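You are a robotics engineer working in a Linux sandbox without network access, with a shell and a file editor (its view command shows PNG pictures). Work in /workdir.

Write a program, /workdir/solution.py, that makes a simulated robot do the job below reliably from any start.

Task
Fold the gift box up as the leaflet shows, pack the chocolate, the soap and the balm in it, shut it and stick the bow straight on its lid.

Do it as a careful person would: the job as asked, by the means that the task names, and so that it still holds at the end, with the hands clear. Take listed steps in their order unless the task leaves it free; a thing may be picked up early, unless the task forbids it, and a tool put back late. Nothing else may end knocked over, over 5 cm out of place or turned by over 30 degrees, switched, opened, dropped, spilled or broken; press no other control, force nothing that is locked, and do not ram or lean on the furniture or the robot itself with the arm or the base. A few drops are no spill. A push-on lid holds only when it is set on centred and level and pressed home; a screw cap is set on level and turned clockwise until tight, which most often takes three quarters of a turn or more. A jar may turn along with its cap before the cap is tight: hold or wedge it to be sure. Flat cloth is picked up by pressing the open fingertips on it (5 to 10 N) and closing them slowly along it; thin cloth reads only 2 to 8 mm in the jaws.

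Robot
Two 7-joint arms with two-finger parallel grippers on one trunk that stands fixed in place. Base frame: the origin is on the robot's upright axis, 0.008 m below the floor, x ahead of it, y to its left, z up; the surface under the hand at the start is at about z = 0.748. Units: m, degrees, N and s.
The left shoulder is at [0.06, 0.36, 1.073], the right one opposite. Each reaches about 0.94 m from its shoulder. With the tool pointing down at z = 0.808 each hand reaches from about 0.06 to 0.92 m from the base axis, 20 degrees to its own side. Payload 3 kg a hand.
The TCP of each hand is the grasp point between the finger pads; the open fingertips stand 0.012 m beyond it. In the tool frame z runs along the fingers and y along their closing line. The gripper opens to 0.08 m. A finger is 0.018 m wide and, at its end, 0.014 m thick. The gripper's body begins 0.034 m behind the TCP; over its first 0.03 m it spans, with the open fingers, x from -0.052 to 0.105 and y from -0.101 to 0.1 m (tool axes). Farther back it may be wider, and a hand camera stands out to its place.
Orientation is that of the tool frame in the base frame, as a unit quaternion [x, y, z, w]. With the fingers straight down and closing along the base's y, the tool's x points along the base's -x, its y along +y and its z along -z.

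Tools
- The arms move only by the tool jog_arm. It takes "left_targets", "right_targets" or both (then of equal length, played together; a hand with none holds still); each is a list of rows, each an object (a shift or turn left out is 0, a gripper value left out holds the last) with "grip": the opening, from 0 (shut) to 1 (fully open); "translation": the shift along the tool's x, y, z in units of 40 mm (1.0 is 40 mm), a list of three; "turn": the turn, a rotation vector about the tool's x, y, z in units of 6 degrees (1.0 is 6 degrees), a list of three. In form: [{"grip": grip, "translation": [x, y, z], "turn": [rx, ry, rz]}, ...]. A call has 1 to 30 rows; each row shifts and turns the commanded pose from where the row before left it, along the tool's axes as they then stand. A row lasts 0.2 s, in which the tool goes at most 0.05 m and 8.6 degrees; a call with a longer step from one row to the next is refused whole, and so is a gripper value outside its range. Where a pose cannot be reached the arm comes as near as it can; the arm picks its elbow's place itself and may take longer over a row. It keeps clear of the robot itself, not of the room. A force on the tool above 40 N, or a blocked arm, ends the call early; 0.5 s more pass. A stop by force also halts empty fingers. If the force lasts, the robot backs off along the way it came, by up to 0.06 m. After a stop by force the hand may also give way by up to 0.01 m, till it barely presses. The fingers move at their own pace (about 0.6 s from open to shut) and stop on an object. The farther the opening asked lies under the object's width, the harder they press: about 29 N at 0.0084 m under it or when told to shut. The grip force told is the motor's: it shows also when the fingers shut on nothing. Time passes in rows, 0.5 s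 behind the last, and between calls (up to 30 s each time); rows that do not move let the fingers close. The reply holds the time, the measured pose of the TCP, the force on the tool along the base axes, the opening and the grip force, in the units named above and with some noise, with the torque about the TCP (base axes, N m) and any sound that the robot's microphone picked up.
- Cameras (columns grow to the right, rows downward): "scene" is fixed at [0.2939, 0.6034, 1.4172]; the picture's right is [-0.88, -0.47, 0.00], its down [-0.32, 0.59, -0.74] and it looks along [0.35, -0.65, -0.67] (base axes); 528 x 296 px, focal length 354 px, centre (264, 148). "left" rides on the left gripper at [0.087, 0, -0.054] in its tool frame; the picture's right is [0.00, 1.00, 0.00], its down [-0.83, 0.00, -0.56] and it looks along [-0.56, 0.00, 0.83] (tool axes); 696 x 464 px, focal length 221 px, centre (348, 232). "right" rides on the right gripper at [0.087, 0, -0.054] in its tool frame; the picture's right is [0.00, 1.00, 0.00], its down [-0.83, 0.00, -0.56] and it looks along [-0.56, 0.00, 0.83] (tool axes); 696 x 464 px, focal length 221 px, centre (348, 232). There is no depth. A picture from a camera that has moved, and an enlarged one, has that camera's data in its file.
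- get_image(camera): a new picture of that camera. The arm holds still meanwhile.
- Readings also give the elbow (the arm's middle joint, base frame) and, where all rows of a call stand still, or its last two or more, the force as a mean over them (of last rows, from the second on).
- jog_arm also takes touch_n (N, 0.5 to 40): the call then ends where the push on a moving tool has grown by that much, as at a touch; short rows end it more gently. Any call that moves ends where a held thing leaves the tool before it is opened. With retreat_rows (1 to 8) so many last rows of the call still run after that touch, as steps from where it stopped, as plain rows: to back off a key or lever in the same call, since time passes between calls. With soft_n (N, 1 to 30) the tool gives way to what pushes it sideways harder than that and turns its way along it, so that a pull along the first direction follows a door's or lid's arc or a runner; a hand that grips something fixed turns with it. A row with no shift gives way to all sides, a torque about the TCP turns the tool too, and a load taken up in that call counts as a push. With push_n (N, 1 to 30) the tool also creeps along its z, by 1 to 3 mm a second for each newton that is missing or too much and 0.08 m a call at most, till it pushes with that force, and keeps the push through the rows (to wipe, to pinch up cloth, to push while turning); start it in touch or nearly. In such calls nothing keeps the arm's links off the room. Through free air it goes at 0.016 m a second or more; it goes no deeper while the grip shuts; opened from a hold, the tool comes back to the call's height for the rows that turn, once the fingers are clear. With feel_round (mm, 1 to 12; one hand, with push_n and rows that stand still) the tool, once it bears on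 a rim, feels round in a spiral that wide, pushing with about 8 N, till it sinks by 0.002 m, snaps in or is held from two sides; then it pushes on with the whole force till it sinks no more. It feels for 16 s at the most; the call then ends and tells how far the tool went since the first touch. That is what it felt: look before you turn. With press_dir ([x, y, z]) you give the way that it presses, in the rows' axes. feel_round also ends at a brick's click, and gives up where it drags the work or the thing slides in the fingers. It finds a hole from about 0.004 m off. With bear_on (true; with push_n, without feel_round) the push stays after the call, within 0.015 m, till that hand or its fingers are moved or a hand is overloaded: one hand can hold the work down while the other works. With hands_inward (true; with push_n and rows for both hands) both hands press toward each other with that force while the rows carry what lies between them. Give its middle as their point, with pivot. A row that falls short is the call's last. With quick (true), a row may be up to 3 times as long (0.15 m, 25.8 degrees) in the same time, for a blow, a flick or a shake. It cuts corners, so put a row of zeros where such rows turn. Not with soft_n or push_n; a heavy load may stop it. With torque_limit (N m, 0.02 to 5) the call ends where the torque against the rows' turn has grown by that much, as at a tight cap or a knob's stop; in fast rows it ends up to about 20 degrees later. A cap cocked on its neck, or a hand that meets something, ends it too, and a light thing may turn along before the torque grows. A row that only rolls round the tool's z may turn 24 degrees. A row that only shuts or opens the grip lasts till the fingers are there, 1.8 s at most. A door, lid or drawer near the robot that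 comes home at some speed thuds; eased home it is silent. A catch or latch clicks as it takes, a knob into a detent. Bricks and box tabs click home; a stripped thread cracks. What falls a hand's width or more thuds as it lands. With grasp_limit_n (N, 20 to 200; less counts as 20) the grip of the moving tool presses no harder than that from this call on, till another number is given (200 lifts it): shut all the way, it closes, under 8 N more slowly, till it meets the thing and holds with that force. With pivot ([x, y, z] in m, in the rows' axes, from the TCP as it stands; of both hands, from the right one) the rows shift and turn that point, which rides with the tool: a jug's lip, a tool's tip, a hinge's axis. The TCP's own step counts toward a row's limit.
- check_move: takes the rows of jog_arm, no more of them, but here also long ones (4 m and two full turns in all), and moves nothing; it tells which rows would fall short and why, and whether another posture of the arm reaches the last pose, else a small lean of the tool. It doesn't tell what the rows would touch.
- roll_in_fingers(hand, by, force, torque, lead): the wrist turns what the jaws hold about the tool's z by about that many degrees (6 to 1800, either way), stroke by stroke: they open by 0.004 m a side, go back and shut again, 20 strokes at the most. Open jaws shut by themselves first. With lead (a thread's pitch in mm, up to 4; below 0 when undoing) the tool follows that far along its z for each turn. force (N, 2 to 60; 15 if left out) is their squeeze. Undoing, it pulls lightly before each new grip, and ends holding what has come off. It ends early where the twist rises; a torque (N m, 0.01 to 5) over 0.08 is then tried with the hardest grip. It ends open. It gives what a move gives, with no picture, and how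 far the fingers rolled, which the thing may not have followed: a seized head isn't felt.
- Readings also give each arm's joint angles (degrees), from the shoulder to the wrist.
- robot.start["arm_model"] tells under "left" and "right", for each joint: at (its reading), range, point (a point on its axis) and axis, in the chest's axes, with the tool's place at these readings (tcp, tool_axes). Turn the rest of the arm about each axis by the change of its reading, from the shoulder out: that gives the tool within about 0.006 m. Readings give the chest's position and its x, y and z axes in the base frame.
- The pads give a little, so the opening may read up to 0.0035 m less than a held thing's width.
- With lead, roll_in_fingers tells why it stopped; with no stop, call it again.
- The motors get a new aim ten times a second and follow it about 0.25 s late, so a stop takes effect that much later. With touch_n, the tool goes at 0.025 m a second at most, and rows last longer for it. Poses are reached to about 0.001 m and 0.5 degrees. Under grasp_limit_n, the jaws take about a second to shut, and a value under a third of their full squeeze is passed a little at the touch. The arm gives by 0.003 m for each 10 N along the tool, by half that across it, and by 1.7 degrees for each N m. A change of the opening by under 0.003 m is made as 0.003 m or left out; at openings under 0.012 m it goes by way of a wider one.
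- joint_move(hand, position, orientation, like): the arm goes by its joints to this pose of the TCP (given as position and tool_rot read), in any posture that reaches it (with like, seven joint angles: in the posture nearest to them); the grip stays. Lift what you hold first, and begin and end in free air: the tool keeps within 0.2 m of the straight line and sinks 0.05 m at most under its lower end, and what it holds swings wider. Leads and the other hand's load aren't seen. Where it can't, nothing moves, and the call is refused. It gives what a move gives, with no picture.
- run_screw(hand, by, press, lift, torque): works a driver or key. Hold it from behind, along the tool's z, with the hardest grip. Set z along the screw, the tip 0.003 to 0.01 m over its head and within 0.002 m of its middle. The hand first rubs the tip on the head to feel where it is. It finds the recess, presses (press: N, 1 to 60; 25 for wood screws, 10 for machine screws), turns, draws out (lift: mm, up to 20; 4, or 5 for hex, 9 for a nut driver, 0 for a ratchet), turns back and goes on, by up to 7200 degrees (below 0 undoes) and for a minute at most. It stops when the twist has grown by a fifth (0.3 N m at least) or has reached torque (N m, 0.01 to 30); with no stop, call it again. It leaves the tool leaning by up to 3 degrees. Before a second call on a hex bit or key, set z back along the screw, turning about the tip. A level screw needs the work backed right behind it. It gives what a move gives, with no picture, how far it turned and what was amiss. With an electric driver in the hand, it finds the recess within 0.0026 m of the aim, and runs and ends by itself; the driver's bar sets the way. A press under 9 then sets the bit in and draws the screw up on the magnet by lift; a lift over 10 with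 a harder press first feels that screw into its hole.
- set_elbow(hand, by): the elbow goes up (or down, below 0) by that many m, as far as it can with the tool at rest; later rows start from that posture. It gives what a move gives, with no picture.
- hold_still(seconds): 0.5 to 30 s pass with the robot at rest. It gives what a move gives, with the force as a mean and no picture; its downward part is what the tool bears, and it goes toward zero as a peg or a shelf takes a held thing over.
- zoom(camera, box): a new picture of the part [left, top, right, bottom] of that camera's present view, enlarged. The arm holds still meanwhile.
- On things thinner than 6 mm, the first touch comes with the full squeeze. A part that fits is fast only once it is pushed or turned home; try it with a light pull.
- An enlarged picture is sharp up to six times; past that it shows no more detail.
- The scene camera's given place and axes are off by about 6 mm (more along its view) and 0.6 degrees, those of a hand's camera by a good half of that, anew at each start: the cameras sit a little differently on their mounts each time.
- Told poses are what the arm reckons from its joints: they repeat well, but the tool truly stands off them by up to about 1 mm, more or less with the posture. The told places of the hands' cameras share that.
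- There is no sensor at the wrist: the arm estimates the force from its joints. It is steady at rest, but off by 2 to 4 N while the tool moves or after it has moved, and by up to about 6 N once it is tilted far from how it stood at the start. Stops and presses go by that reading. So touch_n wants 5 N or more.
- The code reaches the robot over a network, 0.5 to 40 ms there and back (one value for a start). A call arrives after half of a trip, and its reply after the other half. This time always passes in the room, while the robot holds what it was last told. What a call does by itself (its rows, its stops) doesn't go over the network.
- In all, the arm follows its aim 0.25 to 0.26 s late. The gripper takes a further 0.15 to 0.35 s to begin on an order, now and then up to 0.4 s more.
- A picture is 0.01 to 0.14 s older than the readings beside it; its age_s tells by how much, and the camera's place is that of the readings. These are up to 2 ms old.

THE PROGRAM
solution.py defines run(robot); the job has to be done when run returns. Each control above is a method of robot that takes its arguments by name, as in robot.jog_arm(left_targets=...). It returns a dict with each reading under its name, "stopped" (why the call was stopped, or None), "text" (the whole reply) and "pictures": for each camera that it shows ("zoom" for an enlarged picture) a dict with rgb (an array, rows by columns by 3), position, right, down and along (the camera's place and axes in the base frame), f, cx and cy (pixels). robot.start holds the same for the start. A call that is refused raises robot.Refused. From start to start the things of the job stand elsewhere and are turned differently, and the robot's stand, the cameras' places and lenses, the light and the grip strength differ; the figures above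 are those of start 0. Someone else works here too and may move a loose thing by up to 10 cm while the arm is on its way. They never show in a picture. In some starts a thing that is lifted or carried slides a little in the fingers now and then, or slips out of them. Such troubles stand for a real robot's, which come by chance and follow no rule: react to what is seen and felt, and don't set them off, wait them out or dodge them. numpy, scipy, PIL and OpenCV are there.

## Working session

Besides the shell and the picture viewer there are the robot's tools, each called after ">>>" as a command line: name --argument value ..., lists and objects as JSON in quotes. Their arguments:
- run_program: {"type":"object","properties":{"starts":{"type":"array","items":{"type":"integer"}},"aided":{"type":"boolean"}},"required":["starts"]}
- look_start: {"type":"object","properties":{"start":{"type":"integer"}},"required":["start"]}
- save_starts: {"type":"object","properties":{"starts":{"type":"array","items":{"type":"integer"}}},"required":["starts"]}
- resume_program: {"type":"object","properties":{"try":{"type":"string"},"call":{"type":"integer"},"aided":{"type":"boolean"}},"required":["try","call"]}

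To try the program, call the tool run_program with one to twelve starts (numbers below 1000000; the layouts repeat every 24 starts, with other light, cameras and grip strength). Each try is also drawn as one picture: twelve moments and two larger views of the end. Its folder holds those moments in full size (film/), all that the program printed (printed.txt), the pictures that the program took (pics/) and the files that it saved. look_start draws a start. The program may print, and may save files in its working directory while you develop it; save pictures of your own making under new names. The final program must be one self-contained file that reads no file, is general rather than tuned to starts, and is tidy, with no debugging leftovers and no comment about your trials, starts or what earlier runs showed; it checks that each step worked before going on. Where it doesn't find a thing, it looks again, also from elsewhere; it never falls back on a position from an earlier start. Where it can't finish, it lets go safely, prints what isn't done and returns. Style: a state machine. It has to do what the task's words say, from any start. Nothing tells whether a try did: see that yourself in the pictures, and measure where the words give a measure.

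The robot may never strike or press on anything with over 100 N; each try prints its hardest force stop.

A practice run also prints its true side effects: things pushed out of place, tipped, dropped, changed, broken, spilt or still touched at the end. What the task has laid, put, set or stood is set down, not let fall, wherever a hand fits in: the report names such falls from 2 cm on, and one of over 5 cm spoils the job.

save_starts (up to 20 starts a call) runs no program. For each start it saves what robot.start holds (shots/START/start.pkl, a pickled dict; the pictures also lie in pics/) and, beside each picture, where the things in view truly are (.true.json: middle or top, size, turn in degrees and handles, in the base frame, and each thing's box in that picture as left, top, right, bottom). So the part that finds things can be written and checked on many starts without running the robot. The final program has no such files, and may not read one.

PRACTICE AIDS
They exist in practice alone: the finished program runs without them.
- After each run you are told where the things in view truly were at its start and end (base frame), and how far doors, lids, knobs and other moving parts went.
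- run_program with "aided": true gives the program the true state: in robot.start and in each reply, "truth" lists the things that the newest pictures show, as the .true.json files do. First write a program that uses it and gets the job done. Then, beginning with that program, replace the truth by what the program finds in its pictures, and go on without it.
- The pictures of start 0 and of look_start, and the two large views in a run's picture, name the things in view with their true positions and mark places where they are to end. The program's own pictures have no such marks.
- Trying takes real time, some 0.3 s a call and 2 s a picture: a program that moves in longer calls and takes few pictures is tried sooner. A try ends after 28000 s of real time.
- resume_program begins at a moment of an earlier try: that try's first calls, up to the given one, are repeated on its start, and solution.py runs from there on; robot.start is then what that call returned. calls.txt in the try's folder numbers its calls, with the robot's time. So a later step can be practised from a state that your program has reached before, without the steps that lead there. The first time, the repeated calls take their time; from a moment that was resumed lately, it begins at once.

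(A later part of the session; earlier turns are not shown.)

```bash
cd /workdir && sed -n 400,760p src/d_job.py; cat src/dev.py
```

```text
        rest = tuck_pinch(58, 60)
        self.go(LEFT, tuck_pinch(43, 92), tuck_pinch(51, 76), rest)
        self.go(LEFT, rest.opened(60))
        away = rest.backed(54).opened(60)
        self.go(LEFT, away, away.shifted(u=260))
        dev_state(self, "off", "")  #DEV
        self.fallback = self.begin_packing
        place = self.beside_board(80, 160, 570)
        overlap = max([-8] + [self.grasp(name, place).overlap for name in self.eyes.gifts])
        self.put_down(place.moved(-overlap - 8))
        return self.begin_packing

    # ----------------------------------------------------------------------------- the gifts

    def grasp(self, name, box):
        """The best way to take a gift, with the box at this place."""
        gift, gifts = GIFTS[name], self.eyes.gifts
        palm = np.vstack([grid(np.linspace(-104, 104, 9), (-32, 32), [0]), Y * -110, Y * 54])
        others = vec(*[point for other in self.todo if other != name and other in gifts
                       for point in gifts[other].point(LOOKS[other].rim @ (X, Y))]).reshape(-1, 3)
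        options = []
        for turn, shift, play in grid(range(0, 360, gift.period), gift.shifts, (10, 6, 3)):
            frame = gifts[name].moved(v=gift.grip, yaw=turn).moved(v=shift)
            twist = wrap(frame.yaw + 90)
            if not TWIST[0] <= twist <= TWIST[1]:
                continue
            u, v, _ = box.local(frame.point(palm)).T
            overlap = np.max(np.where((v > -62) & (v < 170), np.where(v < 55, 92, 138) - u, -99))
            u, v, _ = abs(frame.local(others)).T
            gap = np.min(np.maximum(u - gift.width / 2 - play - 15, v - 9), initial=99)
            cost = max(overlap, 0) + 20 * max(4 - gap, 0) + abs(twist) / 20 + abs(shift) / 5 - play
            options.append(Grasp(cost, frame, gift.width + 2 * play, overlap, gap))
        return min(options, key=lambda option: option.cost)

    def holds(self, name):
        return abs(self.arms.width(RIGHT) - GIFTS[name].width + 1) < 4

    def check_held(self, name):
        if not self.holds(name):
            raise Setback(f"the {name} is not in the hand")

    def begin_packing(self):
        self.shift_to(LEFT, CLEAR)
        self.prepare(RIGHT, "upright", UPRIGHT)
        return self.inspect_box

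    def inspect_box(self):
        """Sees whether the gift whose turn it is lies in the box."""
        self.go(RIGHT, OVERVIEW)
        views = self.eyes.look(LEFT, RIGHT, folds={"lid": 61})
        if self.eyes.find_gift(views[1:], self.todo[0], self.box.origin, 60):
            del self.todo[0]
            self.eyes.strictness = 1.0
        return self.fold_wings if self.todo == ["bow"] else self.seek_gift

    def seek_gift(self):
        """Looks for the next gift over its board, then on the table round about."""
        eyes, board = self.eyes, self.eyes.board.origin
        between = (board + self.box.point(X * 60)) / 2
        for spot in (board, between, board - X * 100, board - Y * 150):
            self.arms.move(self.box._replace(origin=spot).path(Pose(vec(0, -20, 190), UPRIGHT, 80)))
            views = [eyes.view(RIGHT)]
            seen = [name for name in self.todo if eyes.find_gift(views, name, spot, 160)
                    and (name == "bow" or not eyes.over_box(eyes.gifts[name].origin))]
            if self.todo[0] in seen:
                # A gift that is hemmed in waits till its neighbour is packed.
                free = [name for name in seen if self.grasp(name, self.box).gap > 0]
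                self.todo.sort(key=lambda name: (name == "bow", name not in free))
                return self.pick_gift
        if eyes.strictness < 0.75:
            raise Setback(f"the {self.todo[0]} is nowhere to be seen")
        eyes.strictness -= 0.1
        return self.inspect_lid if self.todo[0] == "bow" else self.inspect_box

    def make_room(self):
        """Takes the box by its side wall and slides it away from the next gift."""
        distance = self.grasp(self.todo[0], self.box).overlap + 10
        grip = astride(50, 0) if self.todo[0] != "bow" else astride(50, 0).shifted(u=17.5)
        free = grip.opened(36) if self.todo[0] != "bow" else grip.shifted(u=18)
        self.go(RIGHT, free.shifted(u=50, z=80), free.shifted(z=40))
        self.go(RIGHT, free, step=15)
        self.go(RIGHT, grip, step=3)
        self.eyes.box = self.box.moved(-distance)
        dev_shape(self)  #DEV
        self.go(RIGHT, grip, step=4)
        self.go(RIGHT, free)
        self.go(RIGHT, free.shifted(z=80))
        return self.inspect_box if self.todo[0] != "bow" else self.inspect_lid

    def pick_gift(self):
        name = self.todo[0]
        gift = GIFTS[name]
        R = rot(X, gift.lean) @ UPRIGHT
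        _, last, _, overlap, _ = self.grasp(name, self.box)
        if overlap > 0 and not self.eyes.over_box(last.origin):
            return self.make_room
        for height in (90, 190):
            self.arms.move(last.path(Pose(Z * height, R, 80)))
            if seen := self.eyes.find_gift([self.eyes.view(RIGHT)], name, last.origin, 110):
                break
        _, frame, wide, _, _ = self.grasp(name, self.box)
        if not seen or np.linalg.norm(frame.origin - last.origin) > 10:
            return self.seek_gift
        self.arms.move(frame.path(Pose(Z * 90, R, wide), Pose(Z * 40, R, wide)))
        touched = self.arms.move(frame.path(Pose(Z * 17, R, wide)), touch_n=8, step=3)
        height = frame.local(self.arms.pose(RIGHT).p)[2] + touched
        if height > 23:
            raise Setback(f"the fingers met something beside the {name}")
        self.arms.move(frame.path(Pose(Z * height, R)), grasp_limit_n=20)
        dev_state(self, name, "r")  #DEV
        self.check_held(name)
        self.taken = frame
        self.arms.move(frame.path(Pose(Z * 90, R)))
        self.check_held(name)
        return self.lay_bow if name == "bow" else self.pack_gift

    def pack_gift(self):
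        name = self.todo[0]
        gift = GIFTS[name]
        offset = self.taken.local(self.eyes.gifts[name].origin)
        u, v = gift.place - offset[:2]
        low = Pose(vec(u, v, 29 + gift.lean / 4), rot(X, gift.lean) @ UPRIGHT)
        above = low._replace(p=vec(u, min(v, -10), 95))
        self.go(RIGHT, above._replace(p=vec(200, -10, 95)), above, step=30)
        self.check_held(name)
        dev_look(self, RIGHT)  #DEV
        self.go(RIGHT, low.shifted(z=26), low, step=5, touch_n=10, jolts=1)
        dev_state(self, "down", "r")  #DEV
        if self.where(RIGHT)[2] > 58:
            raise Setback(f"the {name} caught on the box's rim")
        self.taken, width = None, self.arms.width(RIGHT) + 5
        self.arms.move({RIGHT: [self.arms.aim[RIGHT].opened(width)]}, jolts=2)
        self.go(RIGHT, low.shifted(z=26).opened(width), above.opened(width), grasp_limit_n=200)
        dev_thing(self, name)  #DEV
        return self.inspect_box

    # ------------------------------------------------------------------------------- the lid

    def fold_wings(self):
        self.fallback = self.fold_wings
        dev_shape(self, touch="lw rw lid")  #DEV
        for side in HAND:
            self.prepare(side, "wing", wing_pinch(60, 0).R)
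        loose = ["lid", ("wing", LEFT), ("wing", RIGHT)]
        self.eyes.look(LEFT, RIGHT, folds={name: self.eyes.folds[name] for name in loose})
        lid = self.eyes.folds["lid"]
        pinch = {side: self.box.of(side).pose(wing_pinch(lid, self.eyes.folds["wing", side]))
                 for side in HAND}
        self.arms.move({side: [pinch[side].backed(60).opened(60)] for side in HAND})
        self.arms.move({side: [pinch[side].opened(60)] for side in HAND}, step=30)
        self.arms.move({side: [pinch[side]] for side in HAND})
        dev_state(self, "pinch")  #DEV
        self.check_pinch(LEFT, RIGHT)
        dev_shape(self, lid=-37)  #DEV
        self.both(wing_pinch(50, 10))
        for side, rest in ((RIGHT, 35), (LEFT, 52)):
            dev_shape(self, **{HAND[side][0] + "w": 100})  #DEV
            self.eyes.folds["wing", side] = 52
            self.go(side, *[wing_pinch(50, angle) for angle in np.linspace(25, 100, 6)])
            self.arms.wait(4)
            dev_state(self, "fold", HAND[side][0])  #DEV
            self.check_pinch(LEFT, RIGHT)
            dev_shape(self, **{HAND[side][0] + "w": 50})  #DEV
            self.go(side, *[wing_pinch(50, angle) for angle in np.linspace(85, rest, 4)])
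        dev_shape(self, lid=-19)  #DEV
        rest, self.eyes.folds["lid"] = wing_pinch(68, 52), 68
        self.both(rest)
        self.both(rest.opened(30))
        self.both(rest.backed(50).opened(30), Pose(vec(240, 20, 200), leaning(45), 30))
        dev_state(self, "off", "")  #DEV
        return self.insert_wings

    def insert_wings(self):
        """Both hands hold the wings in and lower the lid till they are caught in the box."""
        self.fallback = self.insert_wings
        dev_shape(self, touch="lw rw lid tuck", lw=52, rw=52)  #DEV
        for side in HAND:
            self.prepare(side, "nip", wing_nip(66, 0).R)
        self.eyes.look(LEFT, RIGHT, folds={"lid": self.eyes.folds["lid"]})
        lid = self.eyes.folds["lid"]
        if lid > 122:
            return self.shut_lid
        self.both(wing_nip(lid, 180, 0, 8), wing_nip(lid, 128, 20, 8))
        dev_shape(self, lw=104, rw=104)  #DEV
        self.both(wing_nip(lid, 100, gap=8), wing_nip(lid, 77, gap=8), step=8)
        self.both(wing_nip(lid, 69), step=8)
        dev_state(self, "in")  #DEV
        dev_look(self, LEFT, RIGHT)  #DEV
        dev_shape(self, off=1)  #DEV
        for shares in np.linspace(1 / 9, 1, 9).reshape(3, 3):
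            self.both(*[wing_nip(lid + (140 - lid) * share, 69) for share in shares], step=10)
            dev_state(self, "roll")  #DEV
            dev_look(self, LEFT, RIGHT)  #DEV
        dev_shape(self, off=0, lid=53, lw=88, rw=88)  #DEV
        self.eyes.folds.update({"lid": 138, ("wing", LEFT): 88, ("wing", RIGHT): 88})
        self.both(wing_nip(140, 97), step=6)
        dev_shape(self, lid=75)  #DEV
        self.both(wing_nip(150, 97), wing_nip(162, 97), step=10)
        self.arms.wait(6)
        dev_state(self, "down")  #DEV
        dev_shape(self, off=1)  #DEV
        self.both(*[wing_nip(angle, 97) for angle in (150, 138, 122)], step=10)
        self.both(wing_nip(118, 170))
        dev_state(self, "off", "")  #DEV
        dev_shape(self, off=0, lid=50)  #DEV
        return self.shut_lid

    def shut_lid(self):
        """The left hand props the box; the right one tucks the flap in and presses the lid home."""
        dev_shape(self, touch="b tuck lid")  #DEV
        self.prepare(LEFT, "prop", back_prop().R)
        self.prepare(RIGHT, "cup", lid_press(180).R)
        self.eyes.look(LEFT, RIGHT, folds={"lid": self.eyes.folds["lid"], "tuck": 60})
        lid = self.eyes.folds["lid"]
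        if lid < 122:
            raise Setback("the lid sprang open")
        self.go(LEFT, back_prop().shifted(150, 30, 110), back_prop().shifted(40, 30, 10),
                back_prop(70))
        self.go(LEFT, back_prop(), step=5)
        cup = tuck_cup(lid, 57, 36, 76)
        self.go(RIGHT, cup.shifted(150, -60, 60), cup.shifted(z=40))
        for stage in ((lid, 57, 36, 76), (lid + 1, 75, 36, 76), (lid + 2, 95, 36, 76),
                      (lid + 3, 113, 36, 60), (max(lid + 4, 144), 113, 35), (151, 113, 32),
                      (158, 110, 28)):
            dev_shape(self, lid=stage[0] - 87, tuck=stage[1])  #DEV
            self.go(RIGHT, tuck_cup(*stage), step=12)
        dev_state(self, "cup", "r")  #DEV
        self.go(RIGHT, lid_press(158), step=10)
        for angle in (168, 176, 180, 182):
            dev_shape(self, lid=angle - 87, tuck=90)  #DEV
            touched = self.go(RIGHT, lid_press(angle), touch_n=12)
            dev_state(self, f"p{angle}", "r")  #DEV
            if touched:
                break
        self.arms.wait(6)
        short = self.where(RIGHT)[2] - lid_press(180).p[2]
        self.go(RIGHT, lid_press(angle - 10), step=4)
        self.go(RIGHT, lid_press(172).shifted(z=90), lid_press(172).shifted(u=220, z=90))
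        self.go(LEFT, back_prop(90), back_prop(90).shifted(150, 0, 110))
        dev_state(self, "off", "")  #DEV
        self.go(LEFT, Pose(vec(260, -40, 120), back_prop().R, 80))
        flaps = {"tuck": 90, ("wing", LEFT): 88, ("wing", RIGHT): 88}
        self.eyes.look(LEFT, RIGHT, folds={"lid": 180} | flaps)
        if short > 4 or self.eyes.folds["lid"] < 170 or min(map(self.eyes.folds.get, flaps)) < 72:
            raise Setback("the lid is not shut")
        self.eyes.folds.update({"lid": 180} | flaps)
        return self.begin_bow

    # ------------------------------------------------------------------------------- the bow

    def begin_bow(self):
        self.fallback = self.begin_bow
        self.shift_to(LEFT, CLEAR)
        self.prepare(RIGHT, "upright", UPRIGHT)
        return self.inspect_lid

    def bow_offset(self):
        """How far the bow lies from its place; None if it is not on the lid."""
        self.go(RIGHT, OVERVIEW)
        views = self.eyes.look(LEFT, RIGHT)
        bow = self.eyes.find_gift(views, "bow", self.box.origin, 60)
        return bow and np.linalg.norm(self.box.local(bow.origin)[:2] - GIFTS["bow"].place)

    def inspect_lid(self):
        offset = self.bow_offset()
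        if offset is None:
            return self.seek_gift
        return self.press_bow if offset < 4 else self.pick_gift

    def lay_bow(self):
        place = Pose(vec(*GIFTS["bow"].place, 0), UPRIGHT)
        self.go(RIGHT, place.shifted(z=110), place.shifted(z=88), step=30)
        self.check_held("bow")
        self.go(RIGHT, place.shifted(z=72), touch_n=6, step=2.5)
        dev_state(self, "touch", "r")  #DEV
        self.taken = None
        self.arms.move({RIGHT: [self.arms.aim[RIGHT].opened(65)]})
        self.go(RIGHT, place.shifted(z=110).opened(65), grasp_limit_n=200)
        dev_thing(self, "bow")  #DEV
        return self.inspect_lid

    def press_bow(self):
        """Shut fingers press the bow onto the lid."""
        place = Pose(vec(*GIFTS["bow"].place, 0), UPRIGHT)
        self.go(RIGHT, place.shifted(z=130), place.shifted(z=105))
        idle = self.arms.force(RIGHT)
        self.go(RIGHT, place.shifted(z=84), step=2.5, jolts=1)
        self.arms.wait(4)
        push = (self.arms.force(RIGHT) - idle)[2]
        dev_state(self, "press", "r")  #DEV
        push += 20 * DRY  #DEV
        self.go(RIGHT, place.shifted(z=105), step=5)
        offset = self.bow_offset()
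        if push < 8 or offset is None or offset > 6:
            raise Setback("the bow was not pressed on in its place")
        self.shift_to(RIGHT, CLEAR)
        return None

    # ------------------------------------------------------------------------------ setbacks

    def let_go(self):
        """Sets down what the hands hold, opens them and draws them clear of the box."""
        taken, lifted = self.taken, self.lifted
        self.taken = self.lifted = self.held = None
        self.arms.resume()
        if taken and self.holds(self.todo[0]):
            self.shift_to(RIGHT, self.where(RIGHT) * (1, 1, 0) + Z * 110)
            down = Pose(Z * 17, rot(X, GIFTS[self.todo[0]].lean) @ UPRIGHT)
            self.arms.move(taken.path(down.shifted(z=90), down.shifted(z=20)), step=30)
            self.arms.move(taken.path(down), touch_n=8, step=3)
        if lifted:
            self.eyes.box = lifted
            self.withdraw(RIGHT)
            self.go(LEFT, front_pinch(15).shifted(z=50), front_pinch(15), step=20)
        for side in sorted(HAND, key=lambda side: 0.8 < self.arms.width(side) < 3.5):
            self.withdraw(side)
        return self.fallback

    def withdraw(self, side):
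        hand = self.arms.aim[side].opened(self.arms.width(side) + 12)
        self.arms.move({side: [hand]}, grasp_limit_n=200, jolts=1)
        if np.linalg.norm(self.where(side) - CLEAR) > 100:
            self.arms.move({side: [hand.backed(60)]}, step=15, jolts=1)
            self.shift_to(side, self.where(side) * (1, 1, 0) + Z * CLEAR[2])
            self.shift_to(side, CLEAR)

    def undone(self):
        """What is left of the job, in words."""
        steps = ["fold the box", *[f"pack the {name}" for name in self.todo[:-1]],
                 "shut the lid", "stick the bow on"]
        if self.fallback == self.begin_bow:
            return steps[-1]
        folded = self.fallback in (self.begin_packing, self.fold_wings, self.insert_wings)
        return ", ".join(steps[folded:])


def run(robot):
    job = Job(robot)
    state, visits, setbacks, beaten = job.survey, Counter(), Counter(), False
    state = dev_begin(job, state)  #DEV
    while state:
        dev_enter(job, state)  #DEV
        step = state.__name__, job.side, len(job.todo)
        visits[step] += 1
        try:
            following = state()
        except (Setback, robot.Refused) as setback:
            log("SETBACK", setback)  #DEV
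            dev_setback(job)  #DEV
            print(f"{state.__name__}: {setback}")
            setbacks[step] += 1
            following = job.let_go
        if beaten:
            print("Not done:", job.undone())
            return
        beaten = following and (setbacks[step] > 3 or visits[step] > 12)
        state = job.let_go if beaten else following
    dev_end(job)  #DEV


# ---- development only
import pickle
DRY = False
LOG = open('log.txt', 'w')
def log(*a): print(*a, file=LOG, flush=True)
SH = {'front wall': 'f', 'back wall': 'b', 'lid': 'lid', 'tuck flap': 'tuck'}
for _m in ('left', 'right'): SH.update({_m + ' outer wall': _m[0] + 'o', _m + ' wall top': _m[0] + 't', _m + ' inner wall': _m[0] + 'i', _m + ' front ear': _m[0] + 'fe', _m + ' back ear': _m[0] + 'be', _m + ' lid wing': _m[0] + 'w'})
TRUTH, ANG, _last, _ST, _LOOKS = {}, {}, {}, open('states.pk', 'wb'), open('looks.pk', 'wb')
def dev_truth(r):
    for t in r.get('truth') or []:
        TRUTH[t['name']] = t
        if 'now' in t: ANG[SH.get(t['name'][9:], t['name'])] = t['now']
def dev_reading(r):
    dev_truth(r)
    if not DRY: pickle.dump({k: v for k, v in r.items() if k != 'pictures'}, _ST); _ST.flush()
    for l in r['text'].split('\n'):
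        if l.startswith(('heard', 'stopped')) and 'as was asked' not in l: log('   !', r['t'], l[:90])
def _f(v, d=0): return ','.join(f'{x + 0.0:.{d}f}' for x in np.round(v, d))
def true_frame(n='gift box'):
    t = TRUTH[n]; return Frame(vec(*t['centre']) * 1000, t['yaw'])
def dev_state(job, tag, hands='lr'):
    a, B = job.arms, job.box; r = a.reading
    s = ' '.join(f'{n}={v:.0f}' for n, v in sorted(ANG.items()) if abs(v - _last.get(n, 0)) > 1.5 and not _last.update({n: v}))
    b = [t for t in r.get('truth') or [] if t['name'] == 'gift box']
    b = f"{_f(B.local(true_frame().origin))} y{wrap(b[0]['yaw'] - B.yaw):.0f}" + (f" t{b[0]['tilt']}" if b[0]['tilt'] else '') if b else '-'
    log(' ', tag, r['t'], s, '|', b, *[f"{HAND[h][0].upper()}[{_f(B.of(h).local(a.pose(h).p))}]F[{_f(a.force(h) @ rot(Z, B.yaw))}]w{a.width(h):.1f}" for h in (LEFT, RIGHT) if HAND[h][0] in hands])
def dev_thing(job, n):
    if n in TRUTH: log('   ', n, _f(job.box.local(true_frame(n).origin)), f'y{wrap(TRUTH[n]["yaw"] - job.box.yaw):.0f} t{TRUTH[n]["tilt"]}')
def dev_shape(job, **k): pass
def dev_side(job, touch, **k):
    m = HAND[job.side][0]
    dev_shape(job, touch='f b ' + ' '.join(m + t for t in touch.split()), **{n if n in ('b', 'off') else m + n: v for n, v in k.items()})
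STATE = ['']
def dev_enter(job, state):
    STATE[0] = state.__name__; log(state.__name__, job.arms.reading['t'])
    if DRY: return
    def lit(v):
        if isinstance(v, (Frame, Pose)): return f'{type(v).__name__}({",".join(map(lit, v))})'
        if isinstance(v, np.ndarray): return f'np.array({v.tolist()},"{v.dtype}")'
        if isinstance(v, dict): return ('defaultdict(float,' if isinstance(v, defaultdict) else '(') + '{' + ','.join(f'{k!r}:{lit(x)}' for k, x in v.items()) + '})'
        return 'job.' + v.__name__ if callable(v) else repr(v)
    code = [f'{o}.{k}={lit(v)}' for o in ('job', 'job.eyes', 'job.arms', 'job.eyes.cameras[1]', 'job.eyes.cameras[-1]') for k, v in vars(eval(o, {'job': job})).items() if k not in ('robot', 'arms', 'eyes', 'cameras', 'reading', 'last')]
    pickle.dump((state.__name__, job.arms.reading['t'], code + [f'ANG.update({ANG})', f'TRUTH.update({TRUTH})']), _JOBS); _JOBS.flush()
_JOBS = open('jobs.pk', 'wb')
def dev_begin(job, state): return state
_PICS, _N = [], [0]
def dev_picture(eyes, side, r):
    dev_truth(r); p = r['pictures'][HAND[side]]
    _PICS.append({**p, 'side': side, 'rgb': cv2.imencode('.png', p['rgb'])[1], 'fresh': [t['name'] for t in r.get('truth') or []], 'reading': {k: v for k, v in eyes.arms.reading.items() if k != 'pictures'}})
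def dev_dump(e, what, expected=None):
    if not _PICS: return
    pickle.dump({'state': STATE[0], 'what': what, 'views': _PICS, 'truth': TRUTH, 'ang': ANG, 'guess': tuple(e.box), 'folds': dict(e.folds), 'expected': expected, 'board': e.board and tuple(e.board),
                 'cams': {s: (c.tint, c.mount) for s, c in e.cameras.items()}}, _LOOKS); _LOOKS.flush(); _PICS.clear(); _N[0] += 1
def true_fold(k):
    g = lambda n: ANG.get(n, 0)
    if isinstance(k, str): return g('b') + g('lid') if k == 'lid' else g(k if k == 'tuck' else k[0])
    return g(HAND[k[1]][0] + ''.join(w[0] for w in k[0].split()))
def dev_fit(e, found, folds, share):
    dev_dump(e, 'box', folds); b, F = found
    t = true_frame() if 'gift box' in TRUTH else b
    log(f'  fit#{_N[0] - 1} {share:.2f} d[{_f(e.box.local(b.origin)[:2])} y{wrap(b.yaw - e.box.yaw):.0f}] err[{_f(t.local(b.origin))} y{wrap(b.yaw - t.yaw):.0f}]',
        *[f"{k if isinstance(k, str) else ''.join(w[0] for w in k[0].split())}={F[k]:.0f}/{true_fold(k):.0f}" for k in folds])
def dev_gift(e, name, fr, score):
    dev_dump(e, name)
    if name in TRUTH: log(f'  see#{_N[0] - 1} {name} {score:.2f}', *([f'err[{_f(true_frame(name).local(fr.origin)[:2])} y{wrap(fr.yaw - TRUTH[name]["yaw"], LOOKS[name].period):.0f}]'] if score > LOOKS[name].least else []))
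    else: log(f'  see#{_N[0] - 1} {name} {score:.2f}', _f(e.box.local(fr.origin)), f'y{wrap(fr.yaw - e.box.yaw):.0f}')
def dev_look(job, *sides):
    if DRY: return
    for side in sides: job.eyes.view(side)
    dev_dump(job.eyes, 'extra')
def dev_setback(job):
    dev_look(job, LEFT, RIGHT); dev_state(job, 'last')
def dev_end(job):
    log('END', job.arms.reading['t'], *[f'{k}={v:.0f}' for k, v in sorted(ANG.items()) if abs(v - 90) > 2.5])
    for n in GIFTS: dev_thing(job, n)
```

```bash
cd /workdir && cat src/b_eyes.py
```

```text
# ------------------------------------------------------------------------------------ shapes

CARD = 1.5
BOARD = vec(170, 280, 8)
HINGE = vec(0, 56, 60)


def outline(*corners, mirrored=False):
    """Points along a polygon, counterclockwise and at most 5 mm apart."""
    if mirrored:
        corners += tuple((-x, y) for x, y in corners[::-1] if x)
    corners = vec(*corners)
    return np.vstack([np.linspace(a, b, int(np.linalg.norm(b - a) / 5) + 1, endpoint=False)
                      for a, b in zip(corners, np.roll(corners, -1, 0))])


# The panels of the blank: along their crease, and away from it.
FLOOR = outline((85.7, 0), (85.7, 112), mirrored=True)
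FRONT = outline((83.5, 0), (83.5, 60), (10, 60), (7, 53), (0, 50), mirrored=True)
BACK = outline((83.5, 0), (83.5, 60), mirrored=True)
LID = outline((77.5, 0), (77.5, 110), mirrored=True)
TUCK = outline((74, 0), (74, 35), (68, 49), (54, 55), mirrored=True)
EAR = outline((2.3, 0), (58.5, 0), (56.5, 27), (42.5, 52.5), (6, 52.5), (2.3, 48.5))
WING = outline((3, 0), (106, 0), (87, 52.5), (50, 52.5), (27, 37), (12, 22))
SIDE = {"outer": outline((56, 0), (56, 60), mirrored=True),
        "top": outline((55, 0), (55, 4.7), mirrored=True),
        "inner": outline((54, 0), (51, 59.5), mirrored=True)}


def panels(folds):
    """The rim and the normal of each panel in the box's frame, for these angles of the folds."""
    def add(rim, origin, along, away):
        found.append((origin + rim @ (along, away), np.cross(along, away)))
        return origin + away * rim[:, 1].max()

    def add_flaps(rim, name, origin, up, u):
        for side in HAND:
            away = rot(up, -side * folds[name, side] * (-1 if name == "front ear" else 1)) @ X
            add(rim, origin + X * side * u, up, away * side)

    found = []
    add(FLOOR, Y * -56, X, Y)
    add(FRONT, Y * -56, X, slope(180 - folds["front"]))
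    add_flaps(EAR, "front ear", Y * -56, slope(180 - folds["front"]), 83.5)
    hinge = add(BACK, Y * 56, X, slope(folds["back"]))
    add_flaps(EAR, "back ear", Y * 56, slope(folds["back"]), 83.5)
    ridge = add(LID, hinge, X, slope(folds["lid"]))
    add_flaps(WING, "wing", hinge, slope(folds["lid"]), 77.5)
    add(TUCK, ridge, X, slope(folds["lid"] + folds["tuck"]))
    for side in HAND:
        crease, angle = X * side * 85.7, 0
        for name, rim in SIDE.items():
            angle += folds[name, side]
            crease = add(rim, crease, Y, rot(Y, -side * angle) @ X * side)
    return found


def oblong(width, length):
    return outline((width / 2, -length / 2), (width / 2, length / 2), mirrored=True)


ROUND = np.linspace(0, 2 * np.pi, 32, endpoint=False) + 0.1
DISC = np.column_stack([np.cos(ROUND), np.sin(ROUND)]) / 2
HEART = np.column_stack([-27 * np.sin(ROUND) ** 3, sum(
    size * np.cos(k * ROUND) for k, size in enumerate((4.3, 21.9, -8.4, -3.4, -1.7)))])

# What a thing looks like from above: its rim, the colour in which it stands out and by how
# much, the heights of its contour toward the camera and away from it, the turn after which
# it looks the same, and the least score at which it counts as seen.
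Look = namedtuple("Look", "rim colour contrast near far period least")
LOOKS = {
    "chocolate": Look(oblong(42, 85), "red", 0.8, 0, 16, 180, 0.48),
    "soap": Look(HEART, "lilac", 0.2, 0, 18, 360, 0.48),
    "balm": Look(DISC * 44, "white", 0.5, 17, 17, 1, 0.8),
    "bow": Look(DISC * 44, "red", 0.6, 5, 13, 1, 0.4),
    "board": Look(oblong(*BOARD[:2])[2::5], "brown", 0.4, 0, 8, 180, 0.4),
    "edge": Look(oblong(700, 0)[145::3], "grey", 0.25, 0, 0, 360, 0.35),
}


# -------------------------------------------------------------------------------------- eyes

def block(*layers):
    """The corners of a solid, from layers of (z, least x, most x, least y, most y)."""
    return vec(*[(x, y, z) for z, *spans in layers for x in spans[:2] for y in spans[2:]])


def hand_solids(hand):
    solids = [block((-33, -20, 20, -102, 102), (-125, -32, 32, -102, 102))]
    for sign in (-1, 1):
        for layers in (((13, -10, 10, -1, 15), (-8, -10, 10, -1, 18)),
                       ((-8, -10, 10, 0, 18), (-25, -12, 12, 0, 27), (-37, -12, 12, 0, 27))):
            solids.append((block(*layers) + Y * hand.width / 2) * (1, sign, 1))
    return [solid @ hand.R.T + hand.p for solid in solids]


def arm_solids(hand, elbow):
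    camera = block((-45, -54, 110, -22, 22), (-88, -54, 110, -22, 22))
    wrist = block((-100, -50, 50, -50, 50), (-270, -75, 75, -75, 75))
    camera, wrist = (solid @ hand.R.T + hand.p for solid in (camera, wrist))
    return [camera, wrist, np.vstack([wrist[4:], elbow + 60 * np.eye(3), elbow - 60 * np.eye(3)])]


def climb(score, start, steps, rounds):
    """Pattern search for the best score, halving the steps from round to round."""
    best, top = vec(*start), score(vec(*start))
    for scale in 0.5 ** np.arange(rounds):
        for _ in range(6):
            before = top
            for step in np.vstack([np.diag(steps), -np.diag(steps)]) * scale:
                if (value := score(best + step)) > top:
                    best, top = best + step, value
            if top == before:
                break
    return best


def grid(*ranges):
    return np.stack(np.meshgrid(*ranges), axis=-1).reshape(-1, len(ranges)).astype(float)


ANYWHERE = grid(range(-120, 121, 40), range(-160, 161, 40), range(-30, 31, 15))


class Camera:
    """What is known of a hand's camera: its colour cast and how it is off on its mount."""

    def __init__(self):
        self.tint = np.ones(3, np.float32)
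        self.mount = np.zeros(6)


class View:
    """A picture, with the parts marked that the robot does not hide."""

    def __init__(self, camera, picture, solids):
        self.camera = camera
        self.position = vec(*picture["position"]) * 1000
        self.axes = vec(picture["right"], picture["down"], picture["along"])
        self.focal, self.middle = picture["f"], vec(picture["cx"], picture["cy"]) - 0.5
        self.rgb = cv2.GaussianBlur(picture["rgb"].astype(np.float32), (0, 0), 0.8) + 4
        hulls = [cv2.convexHull(np.float32(self.project(solid))) for solid in solids
                 if np.any((solid - self.position) @ self.axes[2] > 10)]
        self.free = cv2.dilate(self.paint(hulls), np.ones((7, 7))) == 0

    def project(self, points):
        mount = self.camera.mount
        turn = cv2.Rodrigues(np.radians(mount[3:]))[0]
        seen = (points - self.position) @ (turn @ self.axes).T - mount[:3]
        return seen[..., :2] / np.maximum(seen[..., 2:], 10) * self.focal + self.middle

    def paint(self, polygons, shrink=1):
        image = np.zeros(self.rgb[::shrink, ::shrink].shape[:2], np.uint8)
        for polygon in polygons:
            cv2.fillPoly(image, [np.int32(polygon * 8 / shrink)], 1, shift=3)
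        return image

    def colour(self, name):
        """How much of a colour each pixel has; nan where the robot is in the way."""
        r, g, b = cv2.split(self.rgb / self.camera.tint)
        mean = (r + g + b) / 3
        image = {"card": lambda: r + b - 2 * g,
                 "pink": lambda: (r + b - 2 * g) / mean,
                 "red": lambda: (r - g) / mean,
                 "lilac": lambda: np.maximum(b - g, 0) / mean,
                 "white": lambda: np.log(np.minimum(g, b)) - 2 * abs(g - b) / mean,
                 "brown": lambda: np.maximum(g - b, 0) / mean,
                 "grey": lambda: 0.3 * np.log(mean) - abs(r - b) / mean}[name]()
        return np.where(self.free, image, np.nan)

    @staticmethod
    def sample(image, pixels):
        return ndimage.map_coordinates(image, (pixels[..., 1], pixels[..., 0]), order=1,
                                       cval=np.nan)

    def balance(self):
        """Takes the table for grey."""
        pixels = self.project(grid(range(500, 850, 8), range(-450, 550, 8), [740]))
        rgb = np.column_stack([self.sample(np.where(self.free, channel, np.nan), pixels)
                               for channel in cv2.split(self.rgb)])
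        rgb = rgb[rgb.min(axis=1) > 30]
        chroma, tint = rgb / rgb.mean(axis=1, keepdims=True), np.ones(3)
        for reach in (0.2, 0.1, 0.05, 0.05):
            tint = np.median(chroma[np.linalg.norm(chroma - tint, axis=1) < reach], axis=0)
        self.camera.tint = np.float32(tint)

    def rims(self, box, shape):
        """Where the rims of the panels' faces lie in the picture."""
        eye = box.local(self.position)
        faces = [rim + normal * np.sign(normal @ (eye - rim[0])) * CARD / 2
                 for rim, normal in shape]
        pixels = self.project(box.point(np.vstack(faces)))
        return np.split(pixels, np.cumsum([len(face) for face in faces[:-1]]))

    def contour(self, rims, reach):
        """For the rim points on the box's contour: index, normal, and distance to the card's end."""
        normals = []
        for rim in rims:
            ahead = np.roll(rim, -1, 0) - np.roll(rim, 1, 0) + 1e-9
            normals.append(unit(ahead[:, ::-1] * (1, -1))
                           * np.sign(cv2.contourArea(np.float32(rim), True)))
        points, normals = np.vstack(rims), np.vstack(normals)
        cover = self.sample(np.float32(self.paint(rims)),
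                            points + vec(-3, 2.5, 5)[:, None, None] * normals)
        index = np.flatnonzero((cover[0] > 0.9) & (cover[1] + cover[2] < 0.1))
        offsets = np.arange(-reach - 1, reach + 1.1, 0.25)
        rays = points[index, None] + offsets[:, None] * normals[index, None]
        card, pink = (self.sample(self.colour(name), rays) for name in ("card", "pink"))
        fall = np.nan_to_num(card[:, :-8] - card[:, 8:]) * (pink[:, :-8] - pink[:, 8:] > 0.07)
        fall *= (pink[:, :-8] > 0.15) & (pink[:, 8:] < 0.35)
        distance = np.where(fall.max(axis=1) > 4, offsets[4:-4][fall.argmax(axis=1)], 99)
        seen = np.isfinite(card).all(axis=1)
        return index[seen], normals[index[seen]], distance[seen]


class Eyes:
    """Keeps track of the box, its folds, the gifts, their board and the table's edge."""

    def __init__(self, robot, arms):
        self.robot, self.arms = robot, arms
        self.cameras = {side: Camera() for side in HAND}
        self.box = Frame(vec(600, 190, 740), -90)
        self.folds = defaultdict(float)
        self.gifts = {}
        self.board = self.edge = None
        self.strictness = 1.0

    def view(self, side, reading=None):
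        reading = reading or self.robot.get_image(camera=HAND[side])
        dev_picture(self, side, reading)  #DEV
        other, elbow = self.arms.pose(-side), self.arms.elbow(-side)
        solids = hand_solids(self.arms.pose(side)) + hand_solids(other) + arm_solids(other, elbow)
        return View(self.cameras[side], reading["pictures"][HAND[side]], solids)

    def look(self, *sides, folds=None, held=False):
        """Finds the box anew, and the angles of the folds for which an expected one is given.

        A box that is held stays where the hand has it.
        """
        views, box = [self.view(side) for side in sides], self.box
        self.fit(views, folds or {})
        if held:
            if np.linalg.norm(self.box.origin - box.origin) > 6:
                raise Setback("the box has slipped in the fingers")
            self.box = box
        return views

    def fit(self, views, folds):
        self.folds.update(folds)
        guess, names, fits = (self.box, self.folds), list(folds), []
        for starts in (None, np.zeros((1, 3)), ANYWHERE):
            if starts is not None:
                self.overlay(views, names, starts)
            for reach in (8, 5, 3, 3):
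                share = self.align(views, names, reach)
            fits.append((share, self.box, self.folds))
            self.box, self.folds = guess
            if starts is not None and share > 0.8:
                break
        share, *found = max(fits, key=lambda fit: fit[0])
        dev_fit(self, found, folds, share)  #DEV
        if share < 0.6:
            raise Setback("the box is not seen as expected")
        self.box, self.folds = found

    def calibrate(self, views):
        """Finds the flat blank, and from it the table's height and the cameras' mounts."""
        for reach in (10, 8, 6, 3, 3):
            share = self.align(views, [], reach, calibrating=True)
        dev_fit(self, (self.box, self.folds), {}, share)  #DEV
        if share < 0.8:
            raise Setback("the flat blank is not seen")

    def varied(self, change, names):
        """The box's frame and folds after a change of x, y, yaw and the named folds."""
        folds = self.folds.copy()
        for name, angle in zip(names, change[3:]):
            folds[name] += angle
        return Frame(self.box.origin + (*change[:2], 0), self.box.yaw + change[2]), folds

    def overlay(self, views, names, starts):
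        """Lays the box roughly over the pink of the pictures."""
        def score(change):
            box, folds = self.varied(change, names)
            shape = panels(folds)
            return sum(np.sum(gain * view.paint(view.rims(box, shape), 3))
                       for view, gain in zip(views, gains)) - 0.3 * np.sum(abs(change))

        gains = [np.nan_to_num(np.clip(view.colour("pink")[::3, ::3] * 8 - 1.7, -1, 1))
                 for view in views]
        start = max(np.pad(starts, ((0, 0), (0, len(names)))), key=score)
        best = climb(score, start, [16, 16, 8] + [24] * len(names), 4)
        self.box, self.folds = self.varied(best, names)

    def align(self, views, names, reach, calibrating=False):
        """One least-squares step that draws the box's contour onto the card's.

        When calibrating, the table's height and the cameras' mounts are corrected too.
        Returns the share of the contour that was found.
        """
        def gaps(change):
            box, folds = self.varied(change, names)
            shape = panels(folds)
            if calibrating:
                box = box.moved(z=change[-13])
                for camera, mount in zip(self.cameras.values(), mounts + change[-12:].reshape(2, 6)):
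                    camera.mount = mount
            return np.hstack([np.sum(np.vstack(view.rims(box, shape))[index] * normals, axis=1)
                              for view, (index, normals, _) in zip(views, contours)])

        mounts = vec(*[camera.mount for camera in self.cameras.values()])
        doubts, strays = [10, 10, 5] + [10] * len(names), [0] * (3 + len(names))
        if calibrating:
            doubts += [10] + [2, 2, 3, 0.25, 0.25, 0.25] * 2
            strays += [0, *mounts.flat]
        contours = [view.contour(view.rims(self.box, panels(self.folds)), reach) for view in views]
        wanted = np.hstack([distance for *_, distance in contours])
        change, here = np.zeros(len(doubts)), gaps(np.zeros(len(doubts)))
        slopes = np.column_stack([gaps(step / 10) - here for step in np.eye(len(doubts))]) * 10
        stiffness = np.diag(1 / vec(*doubts) ** 2)
        for width in np.linspace(reach / 2, 0.7, 5):
            weights = (wanted < 99) / (1 + ((wanted - slopes @ change) / width) ** 2)
            change = np.linalg.solve(slopes.T * weights @ slopes + stiffness,
                                     slopes.T @ (weights * wanted) - stiffness @ strays)
        found = np.sum(abs(wanted - gaps(change) + here) < 2)
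        self.last = contours, wanted - slopes @ change  #DEV
        self.box, self.folds = self.varied(change, names)
        if calibrating:
            self.box = self.box.moved(z=change[-13])
        return found / max(len(wanted), 50)

    def over_box(self, points):
        return np.all(abs(self.box.local(points)[..., :2]) < (80, 55), axis=-1)

    def level(self, places):
        """The height of what a gift would lie on at these places: table, board or box."""
        table = self.box.origin[2] - CARD / 2
        points = np.pad(places, ((0, 0), (0, 1)))
        level = table + self.over_box(points) * (CARD + HINGE[2] * (self.folds["lid"] > 160))
        if self.board:
            level += BOARD[2] * np.all(abs(self.board.local(points)[:, :2]) < BOARD[:2] / 2, axis=1)
        return level

    def locate(self, views, name, places, spacing):
        """The frame in which a thing stands out best, from rows of (x, y, yaw), or None."""
        def scores(places, gap):
            turns = np.exp(1j * np.radians(places[:, 2:]))
            points = places[:, :2] @ (1, 1j)
            points, outward = points[:, None] + rim * turns, normals * turns
            level, total, count = self.level(places[:, :2])[:, None], 0, 0
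            for view, image in zip(views, images):
                far = ((points - view.position[:2] @ (1, 1j)) * outward.conj()).real > 0
                z = level + np.where(far, look.far, look.near)
                inner, outer = (view.sample(image, view.project(np.dstack([at.real, at.imag, z])))
                                for at in (points - outward * gap, points + outward * gap))
                contrast = np.tanh((inner - outer) / look.contrast * 1.5)
                total, count = total + np.nansum(contrast, 1), count + np.isfinite(contrast).sum(1)
            return total / np.maximum(count, 0.8 * len(rim))

        look = LOOKS[name]
        rim = look.rim @ (1, 1j)
        normals = np.exp(1j * np.angle(np.roll(rim, 1) - np.roll(rim, -1))) * 1j
        images = [view.colour(look.colour) for view in views]
        best = places[np.argmax(np.hstack([
            scores(part, spacing) for part in np.array_split(places, 1 + len(places) // 4000)]))]
        size = vec(1, 1, np.degrees(1 / abs(rim).max()) * (look.period > 1))
        for gap in (spacing * 0.7, 3, 2):
            near = best + grid(*[np.linspace(-gap, gap, 9)] * 3) * size
            best = near[np.argmax(scores(near, gap) + scores(near, gap / 2))]
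        frame = Frame(vec(*best[:2], self.level(best[None, :2])[0]), best[2])
        dev_gift(self, name, frame, scores(best[None], 4)[0])  #DEV
        return frame if scores(best[None], 4)[0] > look.least * self.strictness else None

    def find_furniture(self, views):
        """Finds the table's edge and the board with the gifts."""
        self.board = None
        places = grid(range(380, 561, 6), [100], range(-102, -77))
        self.edge = self.locate(views, "edge", places, 6)
        places = grid(range(520, 821, 12), range(-420, 60, 12), range(-180, 0, 6))
        self.board = self.locate(views, "board", places, 12)
        if not (self.edge and self.board):
            raise Setback("the table's edge or the board is not seen")

    def board_corners(self):
        return self.board.point(grid((-0.5, 0.5), (-0.5, 0.5), [0]) * BOARD)

    def find_gift(self, views, name, around, reach):
        """Looks for a gift within reach of a point. Returns its frame if it is seen."""
        steps = np.arange(-reach, reach + 1, 5)
        places = grid(steps + around[0], steps + around[1], range(0, LOOKS[name].period, 12))
        if name == "bow" and "chocolate" in self.gifts and self.folds["lid"] < 160:
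            beside = abs(self.gifts["chocolate"].local(places)[:, :2]) > (30, 50)
            places = places[beside.any(axis=1)]
        frame = self.locate(views, name, places[places[:, 0] < 890], 5)
        if frame and name == "bow":
            # The rosette shows no direction: it lies square to the board or the lid under it.
            under = self.box if self.over_box(frame.origin) else self.board
            frame = frame._replace(yaw=under.yaw)
        if frame:
            self.gifts[name] = frame
        return frame
```

```bash
cd /workdir && ls runs | tail -12; head -70 runs/066_start63/log.txt | cut -c1-190
```

```text
065_start62
065_start63
065_start64
065_start65
066_start57
066_start63
066_start66
066_start67
066_start68
066_start69
066_start70
066_start71
survey 0.0
  fit#0 0.99 d[0,0 y0] err[0,-1,0 y0]
  see#0 edge 0.82 94,-201,-1 y-26
  see#0 board 0.65 366,-89,-1 y-25
  see#0 chocolate 0.85 err[1,1 y0]
  see#0 soap 0.80 err[1,0 y2]
  see#0 balm 1.00 err[-1,-2 y0]
slide_blank 5.3
turn_blank 5.3
  turned 22.4  | -2,3,0 y1 L[-154,77,73]F[-1,0,0]w0.0 R[423,-25,243]F[2,0,-1]w79.9
  fit#1 0.99 d[-1,2 y1] err[1,-1,0 y0]
slide_blank 24.5
  down 29.6  | -1,1,0 y-0 L[154,67,13]F[-2,-2,8]w0.0 R[153,67,13]F[2,-1,7]w0.0
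  slid 32.6  | -2,6,0 y0 L[154,69,13]F[-1,3,3]w0.0 R[154,68,13]F[0,7,4]w0.0
find_blank 33.5
  fit#2 0.98 d[-1,4 y-0] err[1,0,0 y1] front=-0/0 back=-0/-0 lid=-0/0
grip_front 34.9
  low 50.5 f=14 | -1,2,0 y0 L[-61,-102,13]F[-2,0,1]w1.9
fold_back 50.5
  wing 57.1 b=-2 f=-2 ri=-47 ro=31 rt=-34 | -13,0,192 y10 t17 R[118,175,127]F[-1,3,-3]w0.0
SETBACK the right hand does not hold the card
  last 57.1  | -13,0,192 y10 t17 L[-62,-104,223]F[-3,-3,1]w1.4 R[118,175,127]F[-1,3,-3]w0.0
let_go 57.1
SETBACK a pose is out of reach
  last 74.7 b=-0 f=1 ri=-17 ro=14 rt=-11 | -14,3,0 y11 L[207,-65,231]F[-2,1,0]w13.5 R[289,-41,231]F[-4,1,0]w24.0
let_go 74.7
find_blank 76.7
  fit#5 0.87 d[-13,3 y11] err[1,-1,0 y-0] front=4/1 back=1/-0 lid=0/-1
slide_blank 79.8
  down 84.4  | -1,1,0 y0 L[155,69,13]F[0,-2,9]w0.0 R[155,68,13]F[4,-4,8]w0.0
   ! 85.9 stopped in row 6 (left hand): the force on the tool passed its limit at 40 N (the readings
   ! 87.4 stopped in row 5 (left hand): the force on the tool passed its limit at 40 N (the readings
   ! 88.6 stopped in row 4 (left hand): the force on the tool passed its limit at 40 N (the readings
  slid 89.5  | -3,-1,0 y2 L[155,67,13]F[-1,-4,6]w0.0 R[154,69,13]F[0,3,4]w0.0
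find_blank 90.5
  fit#6 0.91 d[-1,-2 y2] err[1,0,0 y0] front=2/1 back=0/-0 lid=-0/-1
grip_front 92.1
  low 107.7 f=14 | -1,2,0 y-0 L[-62,-102,13]F[-2,2,2]w1.9
fold_back 107.7
  wing 114.2 f=-4 | -1,-2,190 y0 t19 R[118,174,128]F[-2,0,-1]w1.9
  lid 122.8 b=53 f=15 lid=24 | 0,2,60 y-0
  b141 137.8 b=142 f=17 lid=3 rbe=-8 ro=6 | 0,-1,48 y-0 t12 L[-62,-99,85]F[-3,-4,0]w1.9 R[118,-32,134]F[-3,6,0]w1.9
  b 143.5 b=78 f=2 lid=10 lo=-2 rbe=-2 ro=10 | 0,1,20 y-0 t13
fold_front 144.8
  f90 151.5 f=90 lo=1 rfe=-6 ro=14 | -1,0,0 y0 L[-63,-56,50]F[-2,-2,9]w1.9
  f 155.4 f=49 rfe=-2 | 0,1,0 y1
hold_front 155.4
  fit#7 0.92 d[-1,2 y1] err[0,1,0 y-0] front=48/49 back=76/76 lid=87/86
  pinch 169.8  | 0,-1,1 y0 L[61,-87,35]F[-1,2,2]w1.9
fold_ears 171.4
  fe 181.0 b=75 f=92 rfe=-7 | -20,17,0 y17 R[83,-29,43]F[6,-1,0]w0.0
SETBACK the fingers did not get round the back ear
  last 191.8 rbe=28 rfe=-1 ri=-2 ro=-7 rt=8 | -13,0,3 y2 t2 L[70,-57,46]F[-28,-12,11]w2.2 R[96,62,45]F[28,10,9]w20.3
let_go 191.8
hold_front 202.7
  fit#9 0.36 d[-1,84 y-2] err[-3,55,-39 y-0] front=63/57 back=39/57 lid=192/68 fe=79/-0 be=101/16
SETBACK the box is not seen as expected
  last 207.7 b=57 f=57 rbe=16 ri=-11 ro=2 rt=1 rw=15 | 1,28,39 y-2 t44 L[40,-80,190]F[-1,2,3]w13.8 R[290,-40,230]F[-2,2,0]w32.1
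let_go 207.7
hold_front 215.1
  fit#11 0.36 d[-1,84 y-2] err[-3,55,-39 y-0] front=63/57 back=38/57 lid=192/68 fe=80/-0 be=102/16
SETBACK the box is not seen as expected
  last 219.0  | 1,28,39 y-2 t44 L[40,-80,190]F[-1,2,2]w25.9 R[290,-39,230]F[-2,1,-1]w44.3
let_go 219.0
hold_front 226.7
  fit#13 0.36 d[-1,84 y-2] err[-3,55,-39 y-0] front=63/57 back=38/57 lid=192/68 fe=81/-0 be=101/16
SETBACK the box is not seen as expected
  last 230.5  | 1,28,39 y-2 t44 L[40,-80,190]F[-1,2,2]w37.8 R[290,-40,230]F[-2,1,0]w56.2
let_go 230.5
hold_front 239.0
```

```bash
cd /workdir && ls runs/066_start63 runs/066_start63/film; cat tmp/s2.py; python3 tmp/s2.py 066_start63 49 58 2 "ri ro rt f" 2>&1 | cut -c1-200; cat runs/066_start63/calls.txt | sed -n 15,40p | cut -c1-160
```

```text
runs/066_start63:
calls.txt
film
film.png
jobs.pk
log.txt
looks.pk
pics
printed.txt
solution.py
states.pk

runs/066_start63/film:
00_0s.png
01_22s.png
02_38s.png
03_57s.png
04_75s.png
05_92s.png
06_103s.png
07_125s.png
08_155s.png
09_184s.png
10_217s.png
11_252s.png
"""s2.py run t0 t1 look shortnames : readings in the (true) box frame of a look"""
import sys; sys.path.insert(0,'/workdir')
from vis import *
run,t0,t1,j=sys.argv[1],float(sys.argv[2]),float(sys.argv[3]),int(sys.argv[4]); names=sys.argv[5:]
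B=tframe(st2.recs(run,'looks')[j]['truth'])
SH = {'front wall': 'f', 'back wall': 'b', 'lid': 'lid', 'tuck flap': 'tuck','':'box'}
for _m in ('left', 'right'): SH.update({_m + ' outer wall': _m[0] + 'o', _m + ' wall top': _m[0] + 't', _m + ' inner wall': _m[0] + 'i', _m + ' front ear': _m[0] + 'fe', _m + ' back ear': _m[0] + 'be', _m + ' lid wing': _m[0] + 'w'})
for r in st2.recs(run):
    if t0<=r['t']<=t1:
        T={SH.get(t['name'][9:],t['name']) if t['name'].startswith('gift box') else t['name']:t for t in r.get('truth') or []}
        print(r['t'],*[f"{h[0].upper()}{ff(B.local(vec(*r[h+'_position'])*1000),0)} F{ff(vec(*r[h+'_force'])@rot(Z,B.yaw),0)} w{r[h+'_width']*1000:.0f}" for h in('left','right')],*[f"{n}:{ff(B.local(vec(*T[n]['centre'])*1000),0)}"+(f"/{T[n]['now']:.0f}" if 'now' in T[n] else '') for n in names if n in T],*[l for l in r['text'].split('\n') if l.startswith('heard')])
49.2 L63,-101,13 F-1,-0,0 w50 R290,-37,230 F-3,-0,2 w0
50.5 L63,-101,13 F-2,0,1 w2 R290,-37,230 F-3,-0,2 w0
52.0 L83,-87,113 F-4,-0,-0 w2 R290,-37,230 F-2,-0,0 w0
54.5 L212,-85,222 F-2,1,-0 w2 R318,190,132 F-3,0,0 w60
55.6 L212,-87,223 F-4,-3,1 w2 R249,195,127 F-2,4,-2 w60
57.1 L212,-87,223 F-3,-3,1 w1 R249,196,127 F-2,3,-3 w0
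15 24.5 s get_image
16 27.4 s jog_arm
17 29.6 s jog_arm
18 32.6 s jog_arm
19 33.5 s jog_arm
20 34.9 s jog_arm
21 34.9 s get_image
22 35.0 s get_image
23 37.7 s jog_arm
24 41.1 s joint_move
25 42.6 s jog_arm
26 46.2 s joint_move
27 48.1 s jog_arm
28 49.2 s jog_arm
29 50.5 s jog_arm
30 52.0 s jog_arm
31 54.5 s jog_arm
32 55.6 s jog_arm
33 57.1 s jog_arm
34 57.1 s get_image
35 57.1 s get_image
36 58.2 s jog_arm
37 59.7 s jog_arm
38 61.6 s jog_arm
39 63.3 s jog_arm
40 66.6 s jog_arm
```

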